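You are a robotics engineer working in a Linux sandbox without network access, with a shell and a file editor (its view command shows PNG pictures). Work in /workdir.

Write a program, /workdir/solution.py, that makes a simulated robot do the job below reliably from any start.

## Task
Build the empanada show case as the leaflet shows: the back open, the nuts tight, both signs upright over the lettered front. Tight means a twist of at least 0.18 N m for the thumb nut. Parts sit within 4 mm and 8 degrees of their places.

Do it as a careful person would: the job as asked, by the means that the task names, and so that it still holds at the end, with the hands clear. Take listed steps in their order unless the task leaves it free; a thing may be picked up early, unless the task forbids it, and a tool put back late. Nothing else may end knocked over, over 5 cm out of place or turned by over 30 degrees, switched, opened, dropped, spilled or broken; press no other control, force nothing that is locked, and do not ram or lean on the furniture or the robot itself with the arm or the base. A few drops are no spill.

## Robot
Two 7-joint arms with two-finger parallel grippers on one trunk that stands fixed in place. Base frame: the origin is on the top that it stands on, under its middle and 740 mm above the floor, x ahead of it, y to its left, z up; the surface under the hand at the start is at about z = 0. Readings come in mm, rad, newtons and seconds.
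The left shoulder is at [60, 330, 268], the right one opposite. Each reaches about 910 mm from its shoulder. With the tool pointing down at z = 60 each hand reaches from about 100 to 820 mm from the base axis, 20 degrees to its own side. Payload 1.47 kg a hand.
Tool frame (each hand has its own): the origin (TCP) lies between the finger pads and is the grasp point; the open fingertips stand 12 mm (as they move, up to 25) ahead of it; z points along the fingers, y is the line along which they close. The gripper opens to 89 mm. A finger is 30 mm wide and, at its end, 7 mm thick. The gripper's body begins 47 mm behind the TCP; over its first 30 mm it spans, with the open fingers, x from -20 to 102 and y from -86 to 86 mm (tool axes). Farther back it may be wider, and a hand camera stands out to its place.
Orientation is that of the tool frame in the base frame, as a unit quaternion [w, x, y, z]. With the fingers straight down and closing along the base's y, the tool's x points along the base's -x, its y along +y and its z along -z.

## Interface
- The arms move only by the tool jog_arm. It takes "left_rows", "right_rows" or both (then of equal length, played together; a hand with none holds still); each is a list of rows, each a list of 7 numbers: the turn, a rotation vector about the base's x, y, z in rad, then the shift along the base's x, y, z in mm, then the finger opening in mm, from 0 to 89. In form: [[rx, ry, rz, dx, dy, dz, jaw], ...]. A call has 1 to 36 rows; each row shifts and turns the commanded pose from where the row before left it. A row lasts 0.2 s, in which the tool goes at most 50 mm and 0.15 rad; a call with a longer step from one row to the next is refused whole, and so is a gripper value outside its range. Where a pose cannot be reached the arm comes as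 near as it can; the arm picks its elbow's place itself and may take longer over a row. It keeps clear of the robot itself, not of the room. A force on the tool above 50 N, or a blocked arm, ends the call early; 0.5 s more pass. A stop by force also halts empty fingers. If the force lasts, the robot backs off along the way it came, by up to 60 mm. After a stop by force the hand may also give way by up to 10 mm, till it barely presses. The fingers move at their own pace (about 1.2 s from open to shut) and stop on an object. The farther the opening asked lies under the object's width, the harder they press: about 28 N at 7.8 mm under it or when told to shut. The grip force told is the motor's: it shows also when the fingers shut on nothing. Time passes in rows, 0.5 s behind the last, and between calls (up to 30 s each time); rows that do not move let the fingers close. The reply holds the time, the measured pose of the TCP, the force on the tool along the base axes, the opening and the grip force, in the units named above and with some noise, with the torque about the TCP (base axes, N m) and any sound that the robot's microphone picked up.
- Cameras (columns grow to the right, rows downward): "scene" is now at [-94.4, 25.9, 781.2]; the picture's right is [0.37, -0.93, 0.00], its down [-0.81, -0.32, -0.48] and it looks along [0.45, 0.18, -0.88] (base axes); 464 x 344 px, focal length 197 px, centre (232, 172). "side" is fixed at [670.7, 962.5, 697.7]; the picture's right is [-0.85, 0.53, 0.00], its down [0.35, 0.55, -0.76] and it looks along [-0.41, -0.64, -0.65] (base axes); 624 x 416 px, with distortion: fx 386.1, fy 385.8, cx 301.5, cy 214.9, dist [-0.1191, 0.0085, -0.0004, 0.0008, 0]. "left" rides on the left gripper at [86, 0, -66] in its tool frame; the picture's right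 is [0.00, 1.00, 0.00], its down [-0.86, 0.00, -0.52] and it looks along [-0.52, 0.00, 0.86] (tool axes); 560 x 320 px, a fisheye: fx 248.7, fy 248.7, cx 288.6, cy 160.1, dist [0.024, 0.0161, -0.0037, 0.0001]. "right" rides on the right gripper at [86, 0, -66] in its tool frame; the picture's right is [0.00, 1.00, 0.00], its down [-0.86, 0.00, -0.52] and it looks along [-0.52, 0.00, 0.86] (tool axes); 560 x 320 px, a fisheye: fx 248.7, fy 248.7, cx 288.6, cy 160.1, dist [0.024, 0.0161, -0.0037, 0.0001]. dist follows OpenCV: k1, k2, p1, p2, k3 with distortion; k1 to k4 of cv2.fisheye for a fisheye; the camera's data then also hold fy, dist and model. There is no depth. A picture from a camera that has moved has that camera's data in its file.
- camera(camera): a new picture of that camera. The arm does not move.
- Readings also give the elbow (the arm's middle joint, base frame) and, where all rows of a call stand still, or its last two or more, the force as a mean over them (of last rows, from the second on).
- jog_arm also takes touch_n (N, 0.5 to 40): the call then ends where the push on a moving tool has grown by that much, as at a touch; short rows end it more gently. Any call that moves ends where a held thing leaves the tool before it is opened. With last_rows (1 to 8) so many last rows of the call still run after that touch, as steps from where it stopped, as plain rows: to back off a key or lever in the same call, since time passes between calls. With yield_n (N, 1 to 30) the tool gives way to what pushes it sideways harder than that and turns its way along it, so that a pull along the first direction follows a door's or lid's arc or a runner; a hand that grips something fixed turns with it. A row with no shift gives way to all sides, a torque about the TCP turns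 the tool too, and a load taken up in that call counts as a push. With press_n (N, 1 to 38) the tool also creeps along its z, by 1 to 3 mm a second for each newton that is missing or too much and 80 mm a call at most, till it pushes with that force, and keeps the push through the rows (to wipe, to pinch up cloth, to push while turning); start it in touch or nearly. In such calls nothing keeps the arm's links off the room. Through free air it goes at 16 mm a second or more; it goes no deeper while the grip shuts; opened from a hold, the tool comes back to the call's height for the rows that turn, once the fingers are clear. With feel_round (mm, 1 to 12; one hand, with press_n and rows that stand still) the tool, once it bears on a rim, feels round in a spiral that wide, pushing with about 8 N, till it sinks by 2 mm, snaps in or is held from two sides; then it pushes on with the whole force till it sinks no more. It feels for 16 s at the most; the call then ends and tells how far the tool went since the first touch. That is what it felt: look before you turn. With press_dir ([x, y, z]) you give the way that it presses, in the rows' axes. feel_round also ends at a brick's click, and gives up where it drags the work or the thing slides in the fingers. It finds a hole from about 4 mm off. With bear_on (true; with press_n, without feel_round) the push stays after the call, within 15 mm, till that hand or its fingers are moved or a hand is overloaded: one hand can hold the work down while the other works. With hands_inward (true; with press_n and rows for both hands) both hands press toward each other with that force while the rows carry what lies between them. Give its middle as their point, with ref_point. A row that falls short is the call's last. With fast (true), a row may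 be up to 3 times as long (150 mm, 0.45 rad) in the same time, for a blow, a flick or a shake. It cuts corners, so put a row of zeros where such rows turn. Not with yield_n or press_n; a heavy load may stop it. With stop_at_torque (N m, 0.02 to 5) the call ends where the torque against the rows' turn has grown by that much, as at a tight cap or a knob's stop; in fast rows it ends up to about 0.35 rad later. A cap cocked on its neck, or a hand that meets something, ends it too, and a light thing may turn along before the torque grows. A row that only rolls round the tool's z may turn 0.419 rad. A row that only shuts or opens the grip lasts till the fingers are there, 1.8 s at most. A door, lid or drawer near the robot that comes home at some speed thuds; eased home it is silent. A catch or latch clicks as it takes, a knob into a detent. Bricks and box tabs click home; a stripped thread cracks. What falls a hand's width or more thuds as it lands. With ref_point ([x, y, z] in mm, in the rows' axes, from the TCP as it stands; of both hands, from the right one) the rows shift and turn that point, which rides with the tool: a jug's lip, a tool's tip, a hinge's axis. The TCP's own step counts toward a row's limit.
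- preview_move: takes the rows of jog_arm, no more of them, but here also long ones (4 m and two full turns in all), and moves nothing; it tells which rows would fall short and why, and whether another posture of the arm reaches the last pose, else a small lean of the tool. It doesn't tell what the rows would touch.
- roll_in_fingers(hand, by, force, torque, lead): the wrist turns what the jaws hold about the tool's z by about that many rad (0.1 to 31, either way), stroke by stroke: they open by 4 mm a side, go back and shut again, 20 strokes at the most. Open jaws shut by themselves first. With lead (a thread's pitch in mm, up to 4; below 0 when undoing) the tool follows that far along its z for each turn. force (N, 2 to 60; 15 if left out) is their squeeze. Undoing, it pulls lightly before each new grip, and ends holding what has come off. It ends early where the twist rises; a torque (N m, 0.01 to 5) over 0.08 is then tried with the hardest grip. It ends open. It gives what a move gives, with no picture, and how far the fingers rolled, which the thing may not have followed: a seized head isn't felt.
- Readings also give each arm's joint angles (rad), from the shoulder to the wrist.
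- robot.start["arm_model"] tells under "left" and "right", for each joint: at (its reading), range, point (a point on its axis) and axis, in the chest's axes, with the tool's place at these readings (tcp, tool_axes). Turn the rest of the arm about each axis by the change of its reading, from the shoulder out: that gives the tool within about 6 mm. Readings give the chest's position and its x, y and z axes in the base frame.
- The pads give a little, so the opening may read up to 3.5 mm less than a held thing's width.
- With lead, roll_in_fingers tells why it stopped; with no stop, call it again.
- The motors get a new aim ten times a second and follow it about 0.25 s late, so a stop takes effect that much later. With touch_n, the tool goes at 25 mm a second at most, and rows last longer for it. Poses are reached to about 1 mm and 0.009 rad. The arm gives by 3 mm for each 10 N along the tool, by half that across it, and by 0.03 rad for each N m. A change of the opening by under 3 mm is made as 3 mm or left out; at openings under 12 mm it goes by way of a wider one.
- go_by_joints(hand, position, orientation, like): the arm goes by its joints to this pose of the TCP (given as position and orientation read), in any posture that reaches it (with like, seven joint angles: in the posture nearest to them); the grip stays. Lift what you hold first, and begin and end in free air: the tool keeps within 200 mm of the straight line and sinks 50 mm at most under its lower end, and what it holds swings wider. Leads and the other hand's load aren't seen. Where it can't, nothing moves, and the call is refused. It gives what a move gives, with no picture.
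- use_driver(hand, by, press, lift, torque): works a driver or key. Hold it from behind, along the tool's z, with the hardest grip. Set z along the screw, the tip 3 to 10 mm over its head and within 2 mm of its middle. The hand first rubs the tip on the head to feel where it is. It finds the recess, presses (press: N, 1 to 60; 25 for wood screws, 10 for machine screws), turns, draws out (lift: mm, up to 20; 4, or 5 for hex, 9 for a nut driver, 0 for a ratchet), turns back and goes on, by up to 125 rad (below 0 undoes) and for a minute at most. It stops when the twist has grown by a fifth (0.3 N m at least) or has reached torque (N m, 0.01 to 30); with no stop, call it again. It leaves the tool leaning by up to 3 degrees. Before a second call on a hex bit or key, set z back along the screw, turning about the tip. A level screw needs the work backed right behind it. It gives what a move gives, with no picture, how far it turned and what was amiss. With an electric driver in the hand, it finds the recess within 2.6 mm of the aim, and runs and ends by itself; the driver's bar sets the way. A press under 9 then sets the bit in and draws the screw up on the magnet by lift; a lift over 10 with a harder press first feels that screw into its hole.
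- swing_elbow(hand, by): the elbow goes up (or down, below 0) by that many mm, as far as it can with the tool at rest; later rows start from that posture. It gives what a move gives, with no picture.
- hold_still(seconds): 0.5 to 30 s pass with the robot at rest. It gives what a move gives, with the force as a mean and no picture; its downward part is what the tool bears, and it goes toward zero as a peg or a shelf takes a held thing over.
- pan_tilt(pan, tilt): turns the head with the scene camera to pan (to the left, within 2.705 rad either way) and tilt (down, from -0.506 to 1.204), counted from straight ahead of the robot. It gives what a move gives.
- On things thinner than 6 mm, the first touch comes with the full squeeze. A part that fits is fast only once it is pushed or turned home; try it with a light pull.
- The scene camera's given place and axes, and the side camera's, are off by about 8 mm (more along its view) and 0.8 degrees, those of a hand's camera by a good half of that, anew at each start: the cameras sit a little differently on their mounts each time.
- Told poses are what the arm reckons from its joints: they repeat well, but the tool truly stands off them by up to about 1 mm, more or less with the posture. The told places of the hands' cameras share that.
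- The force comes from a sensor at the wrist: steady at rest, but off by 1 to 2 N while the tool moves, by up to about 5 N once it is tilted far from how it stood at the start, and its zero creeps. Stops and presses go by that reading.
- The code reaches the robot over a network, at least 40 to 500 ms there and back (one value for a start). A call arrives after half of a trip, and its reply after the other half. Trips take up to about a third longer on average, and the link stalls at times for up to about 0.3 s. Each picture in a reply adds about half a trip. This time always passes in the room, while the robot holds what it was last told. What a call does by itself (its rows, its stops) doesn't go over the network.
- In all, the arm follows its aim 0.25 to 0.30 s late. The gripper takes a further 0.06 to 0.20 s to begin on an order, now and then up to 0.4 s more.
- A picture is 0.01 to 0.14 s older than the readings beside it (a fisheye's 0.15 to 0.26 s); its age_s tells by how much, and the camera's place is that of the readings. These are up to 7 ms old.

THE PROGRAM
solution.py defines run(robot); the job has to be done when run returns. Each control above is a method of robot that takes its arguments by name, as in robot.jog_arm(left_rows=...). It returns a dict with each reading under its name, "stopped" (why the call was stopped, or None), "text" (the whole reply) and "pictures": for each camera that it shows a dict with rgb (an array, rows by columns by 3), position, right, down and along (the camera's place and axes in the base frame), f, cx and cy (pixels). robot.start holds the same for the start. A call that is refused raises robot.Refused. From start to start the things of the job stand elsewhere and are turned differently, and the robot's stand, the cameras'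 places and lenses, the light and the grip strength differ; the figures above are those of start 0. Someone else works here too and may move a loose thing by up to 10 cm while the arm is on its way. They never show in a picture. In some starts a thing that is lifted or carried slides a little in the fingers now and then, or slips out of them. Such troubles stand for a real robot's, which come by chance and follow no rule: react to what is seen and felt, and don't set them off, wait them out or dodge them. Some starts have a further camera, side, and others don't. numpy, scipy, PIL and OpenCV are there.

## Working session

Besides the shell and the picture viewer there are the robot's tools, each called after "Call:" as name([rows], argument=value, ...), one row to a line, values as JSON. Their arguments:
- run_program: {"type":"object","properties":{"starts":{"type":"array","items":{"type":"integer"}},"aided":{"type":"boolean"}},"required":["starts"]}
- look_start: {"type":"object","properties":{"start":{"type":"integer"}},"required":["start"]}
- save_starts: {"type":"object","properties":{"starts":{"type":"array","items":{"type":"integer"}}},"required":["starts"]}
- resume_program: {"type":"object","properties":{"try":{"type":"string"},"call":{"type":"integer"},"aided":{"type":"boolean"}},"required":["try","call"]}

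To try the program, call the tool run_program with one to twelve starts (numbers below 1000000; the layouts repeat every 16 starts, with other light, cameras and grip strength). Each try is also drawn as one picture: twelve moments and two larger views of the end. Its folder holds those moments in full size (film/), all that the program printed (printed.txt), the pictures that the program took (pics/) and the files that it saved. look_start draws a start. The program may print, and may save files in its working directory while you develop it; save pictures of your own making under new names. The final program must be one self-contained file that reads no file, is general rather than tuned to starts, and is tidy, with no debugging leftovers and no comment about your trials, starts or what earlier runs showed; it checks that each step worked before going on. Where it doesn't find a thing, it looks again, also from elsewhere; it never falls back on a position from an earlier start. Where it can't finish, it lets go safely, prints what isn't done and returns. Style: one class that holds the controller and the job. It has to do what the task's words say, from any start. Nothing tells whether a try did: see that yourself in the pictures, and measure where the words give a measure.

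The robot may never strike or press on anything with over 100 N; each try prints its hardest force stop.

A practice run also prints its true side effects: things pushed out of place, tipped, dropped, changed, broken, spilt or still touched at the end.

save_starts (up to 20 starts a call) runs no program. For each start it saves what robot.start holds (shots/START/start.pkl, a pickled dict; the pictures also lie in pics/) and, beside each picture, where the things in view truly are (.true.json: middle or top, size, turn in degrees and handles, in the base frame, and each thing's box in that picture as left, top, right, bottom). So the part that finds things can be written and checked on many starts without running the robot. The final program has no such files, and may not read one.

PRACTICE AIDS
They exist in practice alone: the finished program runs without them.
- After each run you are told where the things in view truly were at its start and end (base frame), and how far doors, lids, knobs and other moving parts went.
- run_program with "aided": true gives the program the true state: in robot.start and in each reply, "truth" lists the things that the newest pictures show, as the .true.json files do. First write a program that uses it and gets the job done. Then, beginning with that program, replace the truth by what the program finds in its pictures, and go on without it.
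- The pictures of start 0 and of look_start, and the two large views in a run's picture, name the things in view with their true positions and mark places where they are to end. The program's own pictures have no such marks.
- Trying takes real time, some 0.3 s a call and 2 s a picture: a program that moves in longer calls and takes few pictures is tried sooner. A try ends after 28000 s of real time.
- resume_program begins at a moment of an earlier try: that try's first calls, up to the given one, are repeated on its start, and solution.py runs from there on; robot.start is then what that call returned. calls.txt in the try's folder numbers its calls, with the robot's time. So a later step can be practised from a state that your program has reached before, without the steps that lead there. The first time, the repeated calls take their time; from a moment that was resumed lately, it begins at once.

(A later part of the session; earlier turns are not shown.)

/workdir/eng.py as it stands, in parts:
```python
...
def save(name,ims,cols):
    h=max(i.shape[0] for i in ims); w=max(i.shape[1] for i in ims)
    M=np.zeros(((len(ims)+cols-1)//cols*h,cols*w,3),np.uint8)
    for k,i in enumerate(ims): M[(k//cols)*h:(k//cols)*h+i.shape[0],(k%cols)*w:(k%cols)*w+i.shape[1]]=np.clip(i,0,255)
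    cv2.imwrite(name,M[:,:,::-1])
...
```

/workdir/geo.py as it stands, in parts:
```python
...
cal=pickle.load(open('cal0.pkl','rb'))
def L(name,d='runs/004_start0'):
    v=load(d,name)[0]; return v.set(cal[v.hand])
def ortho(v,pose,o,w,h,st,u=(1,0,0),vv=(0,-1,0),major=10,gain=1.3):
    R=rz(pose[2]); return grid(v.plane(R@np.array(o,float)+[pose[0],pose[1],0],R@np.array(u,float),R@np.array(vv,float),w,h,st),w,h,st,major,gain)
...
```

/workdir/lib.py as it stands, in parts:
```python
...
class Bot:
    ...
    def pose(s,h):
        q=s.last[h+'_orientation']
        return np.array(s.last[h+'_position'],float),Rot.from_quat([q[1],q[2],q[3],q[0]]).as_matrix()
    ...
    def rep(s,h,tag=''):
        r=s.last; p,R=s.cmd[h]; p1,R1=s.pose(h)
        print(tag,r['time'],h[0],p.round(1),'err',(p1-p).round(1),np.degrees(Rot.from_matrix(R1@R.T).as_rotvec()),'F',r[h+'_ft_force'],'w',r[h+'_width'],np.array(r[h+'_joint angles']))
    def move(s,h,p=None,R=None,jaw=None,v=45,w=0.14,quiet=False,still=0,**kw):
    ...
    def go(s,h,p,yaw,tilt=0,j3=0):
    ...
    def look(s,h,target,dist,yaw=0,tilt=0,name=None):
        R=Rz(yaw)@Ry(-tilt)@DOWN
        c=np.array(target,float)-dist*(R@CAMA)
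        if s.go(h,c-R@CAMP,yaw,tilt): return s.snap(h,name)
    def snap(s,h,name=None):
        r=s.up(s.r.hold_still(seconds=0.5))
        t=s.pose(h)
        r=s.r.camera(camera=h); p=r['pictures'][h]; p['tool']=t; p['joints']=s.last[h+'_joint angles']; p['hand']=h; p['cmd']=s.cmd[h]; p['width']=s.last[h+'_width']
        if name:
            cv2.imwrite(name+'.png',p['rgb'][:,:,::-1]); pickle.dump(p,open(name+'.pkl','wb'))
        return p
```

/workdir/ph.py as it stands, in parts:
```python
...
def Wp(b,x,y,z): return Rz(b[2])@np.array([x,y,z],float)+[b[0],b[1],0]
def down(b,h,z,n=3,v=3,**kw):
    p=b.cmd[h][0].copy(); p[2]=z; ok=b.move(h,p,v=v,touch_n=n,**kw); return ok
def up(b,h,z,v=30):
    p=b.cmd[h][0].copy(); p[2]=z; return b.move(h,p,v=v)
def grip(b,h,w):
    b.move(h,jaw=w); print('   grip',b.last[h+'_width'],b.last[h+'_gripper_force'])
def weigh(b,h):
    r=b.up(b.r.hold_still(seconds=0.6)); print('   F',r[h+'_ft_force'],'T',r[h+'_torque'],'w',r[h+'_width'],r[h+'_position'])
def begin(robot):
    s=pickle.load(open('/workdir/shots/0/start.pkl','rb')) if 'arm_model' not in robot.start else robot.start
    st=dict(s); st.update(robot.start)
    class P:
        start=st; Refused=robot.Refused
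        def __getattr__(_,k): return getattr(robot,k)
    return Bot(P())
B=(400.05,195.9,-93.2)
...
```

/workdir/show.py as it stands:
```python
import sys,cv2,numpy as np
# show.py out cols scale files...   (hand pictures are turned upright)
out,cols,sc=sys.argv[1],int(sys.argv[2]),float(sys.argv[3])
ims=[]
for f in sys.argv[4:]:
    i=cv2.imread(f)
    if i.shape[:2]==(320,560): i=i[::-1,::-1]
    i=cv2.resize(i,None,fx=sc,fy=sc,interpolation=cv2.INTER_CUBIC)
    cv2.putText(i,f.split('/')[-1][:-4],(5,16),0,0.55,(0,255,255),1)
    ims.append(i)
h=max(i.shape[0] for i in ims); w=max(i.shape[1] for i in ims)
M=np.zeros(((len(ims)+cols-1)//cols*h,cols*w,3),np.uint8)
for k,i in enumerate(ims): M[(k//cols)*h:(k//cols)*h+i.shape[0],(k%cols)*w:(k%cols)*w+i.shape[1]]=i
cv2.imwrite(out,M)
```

Call:
run_program(starts=[0])

```text
start 0: the program ran to its end; ended at 227 s after 157 calls; force stops 0; side effects: none; picture: runs/007_start0/film.png
truly, at the start (base frame, mm): show case base middle [400.0, 195.0, 84.0], turned -93.0 degrees; tea light middle [331.0, 29.0, 8.0], turned -100.0 degrees; tea light middle [449.0, 29.0, 8.0], turned -87.0 degrees; warming tray middle [391.0, -110.0, 10.0], turned -112.0 degrees; slotted post middle [130.0, -38.0, 68.0], turned -79.0 degrees; slotted post middle [141.0, -97.0, 68.0], turned -79.0 degrees; slotted post middle [152.0, -156.0, 68.0], turned -79.0 degrees; slotted post middle [164.0, -215.0, 68.0], turned -79.0 degrees; long pane middle [208.0, 504.0, 67.0], turned -121.0 degrees; short pane middle [146.0, 488.0, 67.0], turned -121.0 degrees; short pane middle [154.0, 589.0, 67.0], turned -121.0 degrees; show case roof middle [456.0, 511.0, 17.0], turned -103.0 degrees; black flavour sign middle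 [189.0, 78.0, 30.0], turned -63.0 degrees; yellow flavour sign middle [232.0, 100.0, 30.0], turned -63.0 degrees; thumb nut middle [102.0, 246.0, 7.0], turned -112.0 degrees; thumb nut middle [252.0, 221.0, 7.0], turned -89.0 degrees
truly, at the end (base frame, mm): show case base middle [400.0, 195.0, 84.0], turned -93.0 degrees; tea light middle [401.0, 224.0, 35.0], turned -101.0 degrees; tea light middle [399.0, 168.0, 35.0], turned -60.0 degrees; warming tray middle [399.0, 197.0, 63.0], turned -93.0 degrees; slotted post middle [130.0, -38.0, 68.0], turned -79.0 degrees; slotted post middle [141.0, -96.0, 68.0], turned -81.0 degrees; slotted post middle [333.0, 97.0, 94.0], turned 87.0 degrees; slotted post middle [456.0, 91.0, 87.0], turned 87.0 degrees; long pane middle [208.0, 504.0, 67.0], turned -121.0 degrees; short pane middle [146.0, 488.0, 67.0], turned -121.0 degrees; short pane middle [154.0, 589.0, 67.0], turned -121.0 degrees; show case roof middle [456.0, 511.0, 17.0], turned -103.0 degrees; black flavour sign middle [189.0, 78.0, 30.0], turned -63.0 degrees; yellow flavour sign middle [232.0, 100.0, 30.0], turned -63.0 degrees; thumb nut middle [102.0, 246.0, 7.0], turned -112.0 degrees; thumb nut middle [252.0, 221.0, 7.0], turned -89.0 degrees
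] w 44.4 [ 0.95  0.21  0.06  2.01 -0.01  0.92  2.64]
   grip 44.4 0.1
 182.6 r [333.   96.9 230. ] err [-0.1 -0.9 -0.4] [ 0.08  0.08 -0.  ] F [-0.3, 0.0, -0.7] w 44.4 [ 0.94  0.13  0.07  1.89 -0.01  1.14  2.64]
go 189.3 r [141.5 -96.2 320. ] err [-0.1  0.2  0. ] [ 0.25 -0.06  0.15] F [-0.4, 0.1, -0.1] w 49.6 [ 1.21 -0.81  0.02  2.44  0.01  1.51 -0.53]
 191.1 r [141.5 -96.2 165. ] err [-0.  -0.3  0.3] [-0.09  0.07 -0.01] F [-0.1, -0.2, -0.3] w 49.6 [ 1.2  -0.76  0.04  2.85  0.03  1.05 -0.54]
 196.1 r [141.5 -96.2 122. ] err [-0.1 -0.3 -0.1] [ 0.    0.   -0.01] F [-0.2, 0.1, -0.2] w 49.6 [ 1.2  -0.67  0.04  2.94  0.04  0.87 -0.55]
 197.7 r [141.5 -96.2 122. ] err [-0.1 -0.3  0. ] [ 0.    0.   -0.01] F [-0.2, 0.0, -0.2] w 24.0 [ 1.2  -0.67  0.04  2.94  0.04  0.87 -0.55]
   grip 24.0 28.4
 200.9 r [141.5 -96.2 170. ] err [ 0.1 -0.1 -0.3] [ 0.    0.   -0.01] F [-0.2, -0.1, -1.5] w 24.0 [ 1.21 -0.77  0.02  2.85  0.02  1.06 -0.53]
 202.5 r [141.5 -96.2 320. ] err [-0.1 -0.8 -0.3] [ 0.    0.   -0.01] F [-0.5, 0.0, -1.1] w 24.0 [ 1.19 -0.81  0.03  2.44  0.02  1.51 -0.54]
REFUSED right [343.84 301.2  320.  ] -183.2 0 [ 1.15  0.83  0.    0.6  -0.    1.71  1.2 ] False it found no way there; nothing moved
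 204.9 r [141.5 -96.2 290. ] err [ 0.3 -0.2  0. ] [ 0.    0.   -0.01] F [-0.5, -0.2, -1.6] w 24.0 [ 1.21 -0.82  0.02  2.52  0.01  1.44 -0.53]
 208.8 r [141.5 -96.2 270. ] err [-0.1  0.1 -0.5] [ 0.    0.   -0.01] F [-0.5, -0.1, -1.1] w 24.0 [ 1.21 -0.82  0.02  2.59  0.02  1.38 -0.54]
   F [-0.4, -0.1, -1.1] T [0.0, -0.04, 0.01] w 24.0 [141.4, -96.2, 269.6]
 213.5 r [141.5 -96.2 200. ] err [ 0.1  0.1 -0.3] [ 0.    0.   -0.01] F [-0.4, -0.1, -1.2] w 24.0 [ 1.2  -0.8   0.03  2.77  0.02  1.17 -0.54]
   F [-0.4, -0.1, -1.3] T [0.0, -0.05, 0.0] w 24.0 [141.6, -96.0, 199.9]
 217.9 r [141.5 -96.2 135. ] err [-0.1 -0.4 -0.5] [ 0.    0.   -0.01] F [-0.5, 0.1, -1.4] w 24.0 [ 1.2  -0.7   0.04  2.92  0.03  0.93 -0.54]
   F [-0.4, 0.0, -1.3] T [-0.01, -0.06, 0.0] w 24.0 [141.4, -96.3, 134.7]
 221.7 r [141.5 -96.2 135. ] err [-0.1 -0.1 -0.3] [ 0.    0.   -0.01] F [-0.5, -0.1, -0.1] w 44.4 [ 1.2  -0.7   0.04  2.92  0.03  0.93 -0.54]
   grip 44.4 0.1
 223.1 r [141.5 -96.2 230. ] err [-0.3 -0.6  0.3] [ 0.    0.   -0.01] F [-0.4, 0.0, -0.3] w 44.4 [ 1.21 -0.82  0.02  2.7   0.02  1.26 -0.54]
go 226.9 r [ 330. -400.  380.] err [ 0.2 -0.5  0.8] [ 0.34  0.   -0.  ] F [-0.4, -0.1, -0.3] w 44.4 [-0.24 -0.65 -0.01  2.17 -0.    1.62 -0.25]
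   TEXT ['every row is in reach']
every row is in reach
```

```bash
cd /workdir; sed -e 's/\[[-0-9. ]*\]$//' runs/007_start0/printed.txt | grep -v STOPPED | cut -c1-330 | sed -n '8,100p' | grep -v "^   grip\|^go" | sed -e 's/the commanded pose now lies.*//' | head -80; cd runs/007_start0; python ../../show.py ../../v/a.png 3 1.0 tea_pre0.png tea_grip0.png tea_held0.png tea_over1.png tea_done1.png tray_done.png post_over0.png post_in0.png post_done0.png post_stuck1.png post_in1.png post_done1.png
```

```text
 20.3 r [331.4  29.4 230. ] err [-0.4 -0.3  0.1] [0.   0.   0.25] F [0.0, 0.2, -0.5] w 37.6 
   F [0.0, 0.2, -0.2] T [-0.03, 0.0, -0.01] w 37.6 [331.2, 29.2, 229.9]
 24.4 r [401.6 223.9 230. ] err [0.1 0.2 0.2] [-0.17 -0.32 -0.12] F [-0.1, 0.1, 0.1] w 37.6 
 26.3 r [401.6 223.9  72. ] err [0.2 0.5 0.7] [-0.01 -0.32 -0.12] F [-0.1, 0.0, -0.1] w 37.6 
   TEXT ["stopped in row 7 (right hand): the force on the tool changed by as much as was asked; 
 29.6 r [401.6 223.9  50. ] err [-0.   0.5  8.9] [-0.   -0.16 -0.12] F [-0.3, 0.4, 0.5] w 37.6 
   F [-0.3, 0.0, 0.3] T [-0.03, -0.04, 0.01] w 37.6 [401.6, 224.4, 58.9]
 32.0 r [401.6 224.4  58.9] err [ 0.   0.  -0.1] [-0.16  0.   -0.  ] F [-0.3, 0.1, 0.1] w 55.6 
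 34.0 r [401.6 224.4 230. ] err [-0.4 -0.7 -0.1] [0.17 0.16 0.08] F [-0.1, 0.0, 0.1] w 55.6 
 38.8 r [449.  29.  60.] err [-0.1  0.  -0.4] [0.1  0.06 0.  ] F [0.6, 0.0, -0.2] w 59.6 
 41.9 r [449.  29.  31.] err [-0.3  0.1  0.3] [0.1  0.06 0.  ] F [-0.2, 0.0, 0.0] w 59.6 
 44.0 r [449.  29.  31.] err [-0.3  0.   0.3] [0.1  0.06 0.  ] F [-0.2, -0.1, 0.2] w 37.2 
 47.3 r [449.  29. 230.] err [ 0.1 -0.7 -0.1] [0.1  0.06 0.  ] F [-0.1, -0.3, -0.5] w 37.2 
   F [-0.3, 0.1, -0.4] T [-0.03, -0.05, 0.0] w 37.2 [449.3, 28.4, 229.8]
 51.2 r [398.5 167.9 230. ] err [ 0.  -0.3  0.6] [-0.08 -0.08 -0.04] F [0.1, -0.3, -0.3] w 37.2 
 53.1 r [398.5 167.9  72. ] err [0.3 0.1 0.3] [-0.08 -0.08 -0.12] F [-0.3, 0.0, -0.1] w 37.2 
   TEXT ["stopped in row 7 (right hand): the force on the tool changed by as much as was asked; 
 56.4 r [398.5 167.9  50. ] err [0.6 0.1 8.3] [-0.16  0.   -0.12] F [-0.1, 0.3, 0.6] w 37.2 
   F [-0.2, 0.0, 0.3] T [-0.02, 0.0, 0.01] w 37.2 [399.1, 168.0, 58.3]
 58.9 r [399.1 168.   58.3] err [ 0.   0.  -0.1] [0. 0. 0.] F [0.0, 0.1, 0.1] w 55.2 
 60.7 r [399.1 168.  230. ] err [-1.2 -0.8 -0.5] [0. 0. 0.] F [0.1, 0.1, -0.6] w 55.2 
 64.0 r [ 391. -110.  230.] err [-1.6 -0.6 -0.9] [ 0.16 -0.03 -0.02] F [0.1, -0.1, -0.3] w 88.8 
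 65.9 r [ 391. -110.   60.] err [-0.5 -0.5  0.5] [-0.06  0.09  0.08] F [-0.3, -0.1, -0.1] w 88.8 
 69.7 r [ 391. -110.   18.] err [-0.8  0.  -0.2] [-0.06  0.09  0.08] F [-0.2, 0.0, -0.2] w 88.8 
 70.9 r [ 391. -110.   18.] err [-0.8 -0.1  0. ] [-0.06  0.09  0.08] F [-0.2, -0.1, 0.2] w 85.2 
 73.2 r [ 391. -110.  230.] err [-1.  -0.6 -0.4] [-0.06  0.09  0.08] F [-0.2, 0.0, -1.8] w 85.2 
 76.5 r [400.  195.9 230. ] err [-1.2  0.  -0.9] [-0.01 -0.32 -0.04] F [-0.2, -0.1, -1.5] w 85.2 
 78.2 r [400.  195.9  95. ] err [-0.9  0.2 -0.5] [ 0.15 -0.33 -0.04] F [-0.1, -0.1, -1.3] w 85.2 
   TEXT ["stopped in row 10 (right hand): the force on the tool changed by as much as was asked; 
 82.1 r [400.  195.9  66. ] err [-0.9  0.6  5.2] [ 0.07 -0.25 -0.04] F [0.0, 0.2, 0.2] w 85.2 
   F [0.1, 0.0, -0.4] T [0.11, 0.04, -0.02] w 85.2 [399.1, 196.4, 71.2]
 84.3 r [399.2 196.5  71.2] err [ 0.6 -0.8  0.3] [0. 0. 0.] F [-0.1, 0.1, -0.1] w 88.8 
 86.3 r [399.2 196.5 230. ] err [-0.2 -0.4  0.2] [ 0.16 -0.    0.  ] F [0.0, -0.1, 0.0] w 88.8 
 97.0 r [ 163.2 -214.3  165. ] err [-0.2  0.3  0.1] [-0.07 -0.09 -0.17] F [-0.3, 0.0, -0.3] w 50.0 
 102.7 r [ 163.2 -214.3  122. ] err [0.2 0.3 0. ] [-0.07 -0.09 -0.17] F [-0.2, 0.0, 0.0] w 50.0 
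 104.2 r [ 163.2 -214.3  122. ] err [0.2 0.2 0. ] [-0.07 -0.09 -0.17] F [-0.2, -0.1, 0.1] w 24.0 
 107.3 r [ 163.2 -214.3  170. ] err [-0.3 -0.1 -0.3] [-0.07 -0.09 -0.17] F [0.0, 0.0, -1.3] w 24.0 
 109.0 r [ 163.2 -214.3  320. ] err [-0.4 -0.3  0.6] [-0.07 -0.09 -0.17] F [-0.4, -0.2, -1.5] w 24.0 
    dq 
 115.0 r [456.3  90.6 290. ] err [ 0.3  0.  -0.1] [ 0.08 -0.08  0.2 ] F [0.0, -0.1, -1.3] w 24.0 
    settle [-0.66 -0.1  -0.3 ] 
    settle [0.64 0.2  0.  ] 
 120.8 r [456.6  90.7 270. ] err [ 0.4 -0.3 -0.1] [0.09 0.24 0.11] F [-0.2, -0.2, -1.3] w 24.0 
   F [-0.2, -0.1, -1.2] T [-0.03, -0.02, 0.0] w 24.0 [457.0, 90.4, 270.2]
 125.5 r [456.6  90.7 200. ] err [ 0.  -0.3 -0.2] [0.09 0.24 0.11] F [-0.2, -0.3, -1.1] w 24.0 
   F [-0.2, -0.1, -1.2] T [0.01, -0.03, 0.02] w 24.0 [456.7, 90.4, 200.0]
   TEXT ["stopped in row 12 (right hand): the force on the tool changed by as much as was asked; 
 129.7 r [456.6  90.7 135. ] err [ 0.1 -0.5 14.8] [0.09 0.24 0.11] F [-0.4, -0.7, 0.4] w 24.0 
   F [-0.4, -0.3, 0.2] T [-0.02, 0.0, 0.0] w 24.0 [456.8, 90.2, 149.8]
 133.4 r [456.7  90.2 149.8] err [ 0.1 -0.1  0. ] [0. 0. 0.] F [-0.1, 0.1, -0.1] w 44.4 
 134.7 r [456.7  90.2 230. ] err [ 0.   0.5 -0.1] [0. 0. 0.] F [-0.1, -0.1, -0.6] w 44.4 
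 144.8 r [ 152.4 -155.3  165. ] err [-0.2  0.1  0.1] [-0.09  0.07 -0.1 ] F [-0.1, 0.0, -0.1] w 49.6 
 149.7 r [ 152.4 -155.3  122. ] err [-0.4  0.2 -0.1] [ 0.   0.  -0.1] F [0.0, -0.1, -0.1] w 49.6 
 151.4 r [ 152.4 -155.3  122. ] err [-0.4  0.2 -0.1] [ 0.   0.  -0.1] F [0.0, 0.0, 0.0] w 24.0 
 154.5 r [ 152.4 -155.3  170. ] err [-0.3 -0.3  0.4] [ 0.   0.  -0.1] F [-0.2, 0.1, -1.4] w 24.0 
 156.2 r [ 152.4 -155.3  320. ] err [-0.1 -0.2 -0.2] [-0.16 -0.01 -0.1 ] F [-0.2, 0.1, -1.3] w 24.0 
    dq 
 162.9 r [333.4  96.  290. ] err [ 0.3 -0.2  0.5] [ 0.08 -0.08  0.12] F [-0.1, 0.2, -1.6] w 24.0 
    settle [ 0.33 -0.27  0.2 ] 
    settle [-0.17  0.63  0.6 ] 
 168.6 r [332.7  96.4 270. ] err [0.3 0.2 0. ] [-0.08  0.08 -0.12] F [-0.2, -0.1, -1.3] w 24.0 
   F [-0.2, 0.0, -1.2] T [0.0, -0.02, 0.01] w 24.0 [332.9, 96.5, 269.9]
 173.2 r [332.7  96.4 200. ] err [-0.2  0.6 -0.2] [-0.16  0.17 -0.12] F [-0.2, -0.2, -1.2] w 24.0 
   F [-0.3, -0.1, -1.0] T [0.0, -0.04, 0.02] w 24.0 [332.5, 96.8, 200.0]
   TEXT ["stopped in row 13 (right hand): the force on the tool changed by as much as was asked; 
 177.6 r [332.7  96.4 135. ] err [ 0.3  0.5 12.7] [-0.24  0.09 -0.12] F [-0.4, -0.2, 0.1] w 24.0 
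   F [-0.5, -0.1, -0.2] T [-0.06, -0.06, 0.01] w 24.0 [333.0, 96.9, 147.7]
 181.3 r [333.   96.9 147.7] err [ 0.   0.  -0.1] [ 0.08  0.08 -0.  ] F [-0.5, 0.0, -0.3] w 44.4 
 182.6 r [333.   96.9 230. ] err [-0.1 -0.9 -0.4] [ 0.08  0.08 -0.  ] F [-0.3, 0.0, -0.7] w 44.4 
 191.1 r [141.5 -96.2 165. ] err [-0.  -0.3  0.3] [-0.09  0.07 -0.01] F [-0.1, -0.2, -0.3] w 49.6 
 196.1 r [141.5 -96.2 122. ] err [-0.1 -0.3 -0.1] [ 0.    0.   -0.01] F [-0.2, 0.1, -0.2] w 49.6 
 197.7 r [141.5 -96.2 122. ] err [-0.1 -0.3  0. ] [ 0.    0.   -0.01] F [-0.2, 0.0, -0.2] w 24.0 
 200.9 r [141.5 -96.2 170. ] err [ 0.1 -0.1 -0.3] [ 0.    0.   -0.01] F [-0.2, -0.1, -1.5] w 24.0 
 202.5 r [141.5 -96.2 320. ] err [-0.1 -0.8 -0.3] [ 0.    0.   -0.01] F [-0.5, 0.0, -1.1] w 24.0 
REFUSED right [343.84 301.2  320.  ] -183.2 0 [ 1.15  0.83  0.    0.6  -0.    1.71  1.2 ] False it found no way there; nothing moved
 204.9 r [141.5 -96.2 290. ] err [ 0.3 -0.2  0. ] [ 0.    0.   -0.01] F [-0.5, -0.2, -1.6] w 24.0 [ WARN:0@0.065] global loadsave.cpp:275 findDecoder imread_('post_stuck1.png'): can't open/read file: check file path/integrity
Traceback (most recent call last):
  File "/workdir/runs/007_start0/../../show.py", line 7, in <module>
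    if i.shape[:2]==(320,560): i=i[::-1,::-1]
       ^^^^^^^
AttributeError: 'NoneType' object has no attribute 'shape'
```

View /workdir/v/a.png

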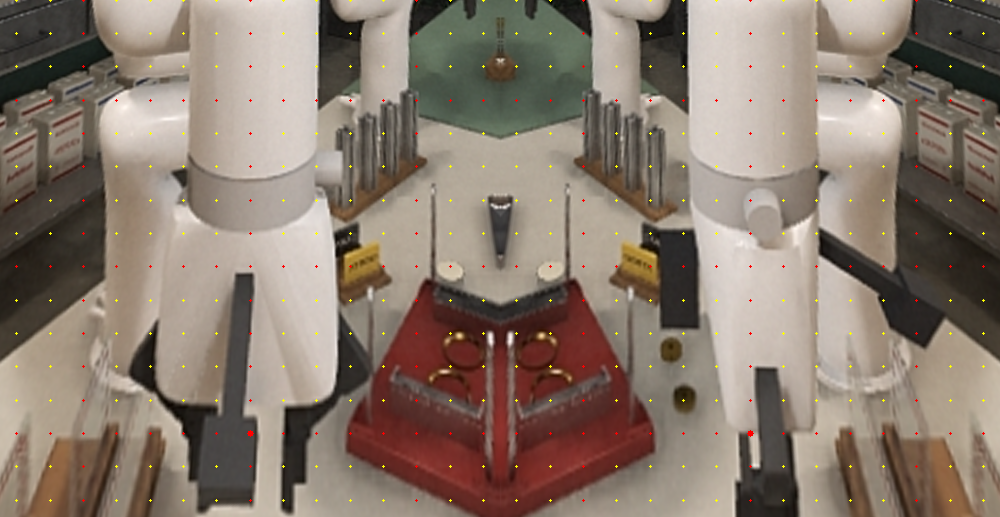

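```bash
cd /workdir; cd runs/007_start0; python ../../show.py ../../v/a.png 3 1.0 tea_pre0.png tea_grip0.png tea_held0.png tea_over1.png tea_done1.png tray_done.png post_over0.png post_in0.png post_done0.png post_over1.png post_in1.png post_done1.png; cd ../..; cat > t.py <<'E'
from geo import *
import geo
geo.cal['right']=np.array([-2.08,0.5,-5.73,-0.12,0.08,-0.35])
v=L('rb_c0'); v2=L('tea_grip0','runs/006_start0'); v3=L('tea_over0','runs/006_start0')
ims=[ortho(v,B,(sx*105,sy*65,34),50,50,0.125,major=5,gain=1.6) for sx,sy in ((1,-1),(-1,-1))]
B2=(399.5,194.5,-94)
ims+=[ortho(v2,B,(105,-65,34),50,50,0.125,major=5,gain=1.8),ortho(v3,B,(-105,-65,34),50,50,0.125,major=5,gain=1.8)]
save('v/b.png',ims,4)
E
python t.py
```

```text
(no output)
```

View /workdir/v/a.png

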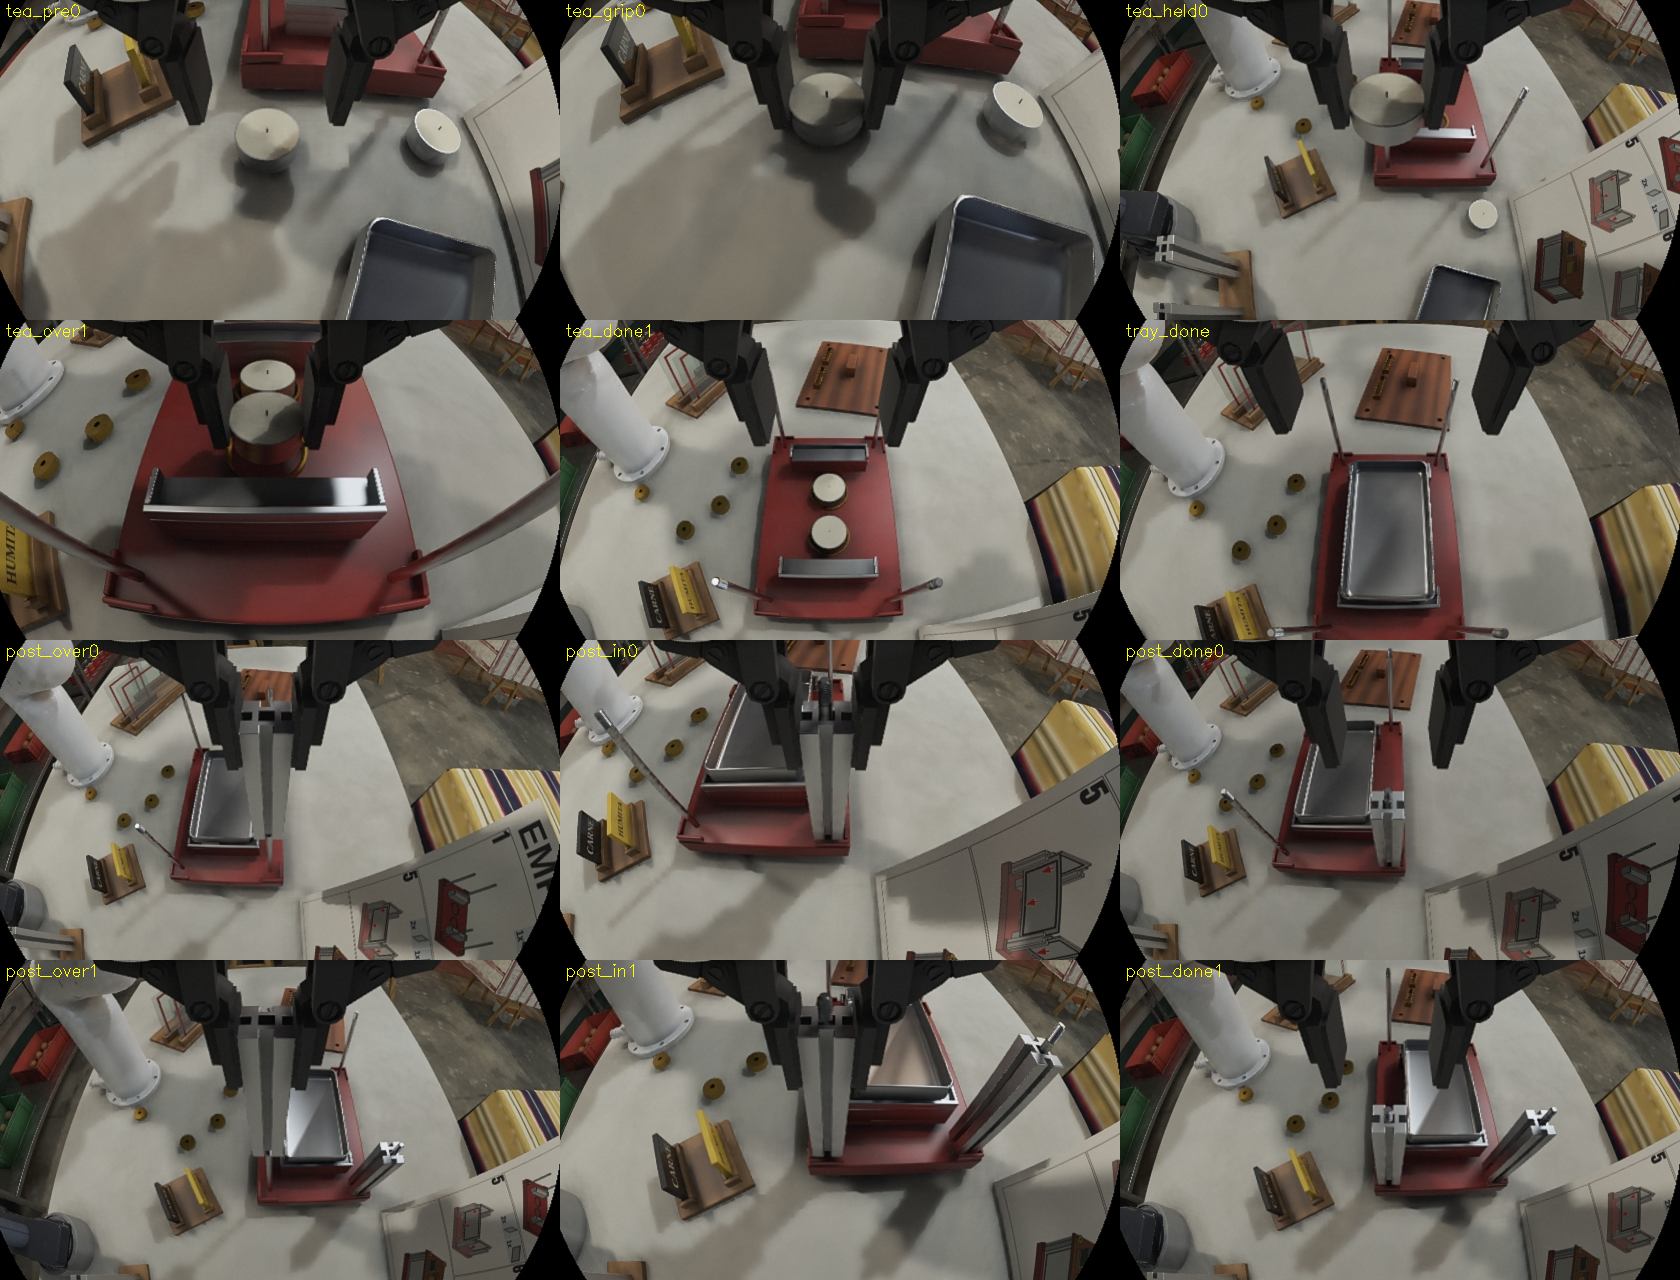

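View /workdir/v/b.png

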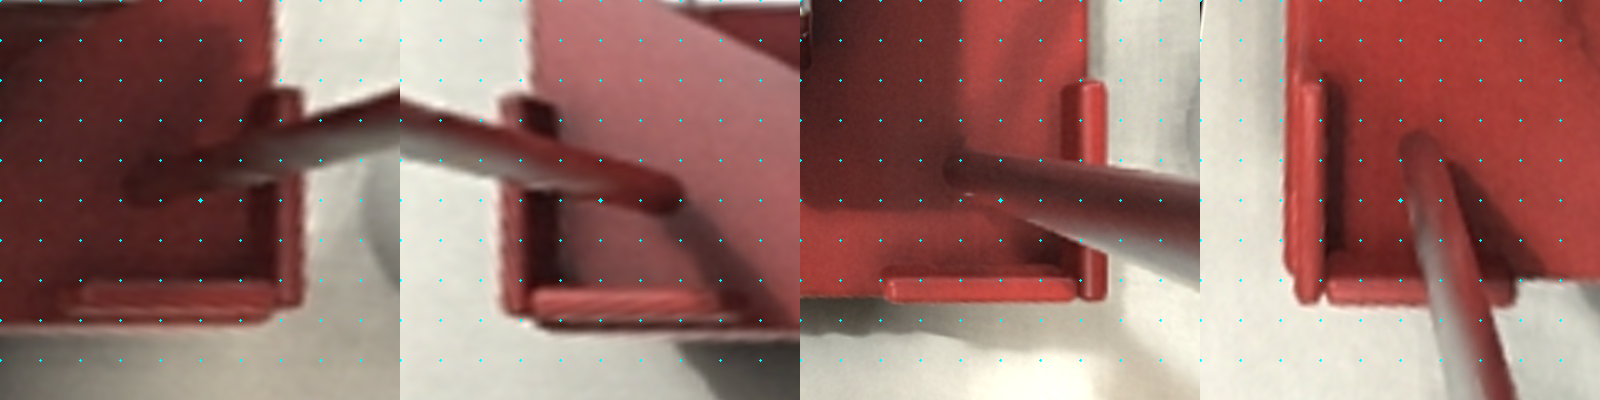

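```bash
cd /workdir; tail -2 runs/007_start0/calls.txt; cat >> ph.py <<'E'
def feel(b,h,n=8,r=3):
    b.up(b.r.jog_arm(**{h+'_rows':[[0,0,0,0,0,0,float(b.jaw[h])]]*3},press_n=n,feel_round=r)); b.rep(h); b.cmd[h]=b.pose(h)
def post2(b,h,k,j,sx,sy,ry,py,off=(0,0),P=(146.96,-125.75,-79.6),B=B):
    b.jaw[h]=50
    p=Wp(P,(j-1.5)*60,0,200)
    b.go(h,p*[1,1,0]+[0,0,320],P[2]+ry); up(b,h,165); b.snap(h,f'post_pre{k}'); down(b,h,122,v=5); grip(b,h,10); b.snap(h,f'post_grip{k}')
    up(b,h,170,v=8); up(b,h,320); b.snap(h,f'post_held{k}')
    b.go(h,Wp(B,102*sx+off[0],62*sy+off[1],320),B[2]+py); up(b,h,290); b.snap(h,f'post_over{k}'); 
    if not down(b,h,270,v=2):
        b.snap(h,f'post_stuck{k}'); feel(b,h,8,4)
    weigh(b,h)
    down(b,h,165,n=6,v=5); weigh(b,h)
    b.move(h,Wp(B,101.3*sx,61.3*sy,160),v=2); weigh(b,h)
    down(b,h,135,n=6,v=3); weigh(b,h)
    if b.pose(h)[0][2]>144: feel(b,h)
    b.snap(h,f'post_in{k}'); grip(b,h,45); up(b,h,330)
def pane(b,k,p,yaw,x,y,dy,off=0):
    h='left'; b.jaw[h]=30
    b.go(h,(*p,330),yaw); up(b,h,170); b.snap(h,f'pane_pre{k}'); down(b,h,121,v=5); grip(b,h,0); b.snap(h,f'pane_grip{k}')
    up(b,h,150,v=6); up(b,h,330); weigh(b,h); b.snap(h,f'pane_held{k}')
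    b.go(h,(330,150,330),-180); b.look('right',(330,150,270),230,-270,40,f'pane_show{k}a'); b.go(h,(330,150,330),-360); b.snap('right',f'pane_show{k}b'); b.go('right',(330,-400,380),-180)
    b.go(h,Wp(B,x,y,330),B[2]+dy); up(b,h,270); b.snap(h,f'pane_over{k}')
    if not down(b,h,250,v=2):
        b.snap(h,f'pane_stuck{k}'); feel(b,h,6,3)
    weigh(b,h); down(b,h,132,n=6,v=5); weigh(b,h); b.snap(h,f'pane_in{k}'); grip(b,h,25); up(b,h,330)
E
cat > ex2.py <<'E'
def run(robot):
    b=begin(robot); h='right'
    b.jaw[h]=50
    b.go(h,Wp(B,102,-62,260),B[2]-180); up(b,h,200); b.snap(h,'high0'); down(b,h,149,v=5); grip(b,h,10); weigh(b,h)
    feel(b,h); weigh(b,h); grip(b,h,45); up(b,h,260)
    b.go(h,(330,-400,380),-180)
    post2(b,'left',2,0,-1,1,-180,-180,off=(2.2,0))
    post2(b,'left',3,1,-1,-1,-180,-90)
    b.look('left',Wp(B,0,0,100),250,-183,0,'lp0');b.look('left',Wp(B,0,0,100),250,-273,0,'lp1');b.look('left',Wp(B,0,0,100),250,-93,0,'lp2')
    pane(b,0,(146,488),-121,102,0,-90)
    pane(b,1,(154,589),-121,-102,0,-90)
    pane(b,2,(208,504),-121,0,-62,0)
    b.look('left',Wp(B,0,0,100),250,-183,0,'lq0');b.look('left',Wp(B,0,0,100),250,-273,0,'lq1');b.look('left',Wp(B,0,0,100),250,-93,0,'lq2')
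E
cat lib.py ph.py ex2.py > solution.py
```

```text
155 226.9 s go_by_joints
156 227.0 s preview_move
```

Call:
resume_program(try="007_start0", call=156)

```text
start 0: the program ran to its end; ended at 545 s after 189 calls; force stops 0; side effects: none; picture: runs/008_start0/film.png
truly, at the start (base frame, mm): show case base middle [400.0, 195.0, 84.0], turned -93.0 degrees; tea light middle [331.0, 29.0, 8.0], turned -100.0 degrees; tea light middle [449.0, 29.0, 8.0], turned -87.0 degrees; warming tray middle [391.0, -110.0, 10.0], turned -112.0 degrees; slotted post middle [130.0, -38.0, 68.0], turned -79.0 degrees; slotted post middle [141.0, -97.0, 68.0], turned -79.0 degrees; slotted post middle [152.0, -156.0, 68.0], turned -79.0 degrees; slotted post middle [164.0, -215.0, 68.0], turned -79.0 degrees; long pane middle [208.0, 504.0, 67.0], turned -121.0 degrees; short pane middle [146.0, 488.0, 67.0], turned -121.0 degrees; short pane middle [154.0, 589.0, 67.0], turned -121.0 degrees; show case roof middle [456.0, 511.0, 17.0], turned -103.0 degrees; black flavour sign middle [189.0, 78.0, 30.0], turned -63.0 degrees; yellow flavour sign middle [232.0, 100.0, 30.0], turned -63.0 degrees; thumb nut middle [102.0, 246.0, 7.0], turned -112.0 degrees; thumb nut middle [252.0, 221.0, 7.0], turned -89.0 degrees
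truly, at the end (base frame, mm): show case base middle [400.0, 195.0, 84.0], turned -93.0 degrees; tea light middle [401.0, 224.0, 35.0], turned -101.0 degrees; tea light middle [399.0, 168.0, 35.0], turned -60.0 degrees; warming tray middle [399.0, 197.0, 63.0], turned -93.0 degrees; slotted post middle [467.0, 294.0, 87.0], turned -94.0 degrees; slotted post middle [343.0, 299.0, 87.0], turned 5.0 degrees; slotted post middle [333.0, 96.0, 87.0], turned 85.0 degrees; slotted post middle [457.0, 90.0, 87.0], turned 87.0 degrees; long pane middle [103.0, 134.0, 6.0], turned 85.0 degrees; short pane middle [396.0, 93.0, 86.0], turned 177.0 degrees; short pane middle [395.0, 260.0, 175.0], turned 166.0 degrees; show case roof middle [456.0, 511.0, 17.0], turned -103.0 degrees; black flavour sign middle [184.0, 88.0, 30.0], turned -68.0 degrees; yellow flavour sign middle [229.0, 105.0, 30.0], turned -68.0 degrees; thumb nut middle [102.0, 246.0, 7.0], turned -112.0 degrees; thumb nut middle [252.0, 221.0, 7.0], turned -89.0 degrees
.1, -0.5, -1.5] w 4.0 [-0.85 -0.84 -0.02  2.94 -0.02  1.04  0.17]
 492.7 l [208. 504. 330.] err [-0.4 -0.6 -0.5] [-0.06  0.1  -0.18] F [-0.2, -0.5, -1.3] w 4.0 [-0.83 -0.87 -0.02  2.44 -0.02  1.58  0.18]
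   F [-0.1, -0.5, -1.3] T [0.06, -0.01, -0.01] w 4.0 [207.7, 503.6, 329.3]
go 497.7 l [330. 150. 330.] err [-0.4 -0.5 -0.1] [-0.11 -0.11 -0.34] F [0.2, -0.3, -1.2] w 4.0 [ 0.6  -0.53 -0.01  2.24 -0.    1.43  0.59]
go 501.0 r [330.   40.5 348.7] err [-0.2  0.4  0.3] [ 0.05 -0.1  -0.21] F [-0.2, -0.2, -0.3] w 44.4 [ 0.76 -0.43  0.01  2.33  0.68  0.84  1.97]
go 506.6 l [330. 150. 330.] err [ 0.  -0.4 -0.1] [ 0.11  0.   -0.34] F [0.1, -0.3, -1.1] w 4.0 [ 0.61 -0.52 -0.02  2.23 -0.01  1.43 -2.55]
go 511.3 r [ 330. -400.  380.] err [-0.5 -0.1  0.1] [-0.11 -0.23 -0.11] F [-0.6, -0.3, -0.5] w 44.8 [-0.24 -0.65 -0.01  2.18 -0.01  1.62 -0.25]
   TEXT ['heard: thud, thud', 'stopped (left hand): the held thing left the tool; the commanded pose is now the measured one']
go 513.9 l [338.1 199.4 330. ] err [ -5.3 -36.2   0.3] [ -0.11   0.35 160.1 ] F [0.0, -0.4, -0.2] w 0.0 [ 0.55 -0.54 -0.    2.25  0.    1.44 -1.43]
    dq [ 0.11  0.04 -0.   -0.03  0.   -0.01 -3.38]
 515.0 l [338.1 199.4 270. ] err [ -4.5 -36.9   0.3] [  0.12   0.11 160.1 ] F [-0.1, -0.2, 0.2] w 0.0 [ 0.55 -0.54  0.    2.42  0.    1.26 -1.43]
 518.9 l [338.1 199.4 250. ] err [ -5.  -36.6   0.3] [  0.12   0.11 160.1 ] F [-0.2, -0.5, -0.1] w 0.0 [ 0.55 -0.53 -0.    2.47  0.    1.2  -1.43]
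   F [-0.3, -0.5, -0.1] T [0.07, -0.04, 0.01] w 0.0 [333.2, 162.7, 250.6]
 525.6 l [338.1 199.4 132. ] err [ -4.9 -37.    0.8] [  0.12   0.11 160.1 ] F [0.0, -0.3, 0.0] w 0.0 [ 0.55 -0.37 -0.    2.7   0.    0.81 -1.43]
   F [-0.1, -0.3, -0.2] T [0.04, -0.01, 0.0] w 0.0 [333.3, 162.3, 133.0]
 529.3 l [338.1 199.4 132. ] err [ -4.9 -37.1   1. ] [ -0.11   0.12 160.1 ] F [-0.2, -0.6, -0.1] w 24.8 [ 0.55 -0.37 -0.    2.7   0.    0.81 -1.43]
   grip 24.8 0.0
 531.4 l [338.1 199.4 330. ] err [ -5.6 -36.6   0.9] [ -0.22   0.24 160.1 ] F [-0.2, -0.5, -0.1] w 24.8 [ 0.55 -0.55 -0.    2.25  0.    1.44 -1.42]
go 534.1 l [443.6 193.6 247.8] err [ 0.1  0.3 -0.7] [-0.11  0.23 -0.09] F [-0.1, -0.5, -0.1] w 24.8 [ 0.31 -0.22  0.02  2.21  0.01  1.15  0.28]
go 537.9 l [397.8 152.3 247.8] err [-0.2  0.5  0.1] [-0.08  0.08 -0.08] F [0.0, -0.7, -0.4] w 24.8 [ 0.48 -0.31  0.    2.3   0.    1.15 -1.15]
go 543.3 l [402.3 239.5 247.8] err [-0.   0.1 -0.5] [-0.08 -0.08 -0.08] F [-0.1, -0.2, -0.3] w 24.8 [ 0.25 -0.41  0.    2.38  0.    1.16  1.77]
```

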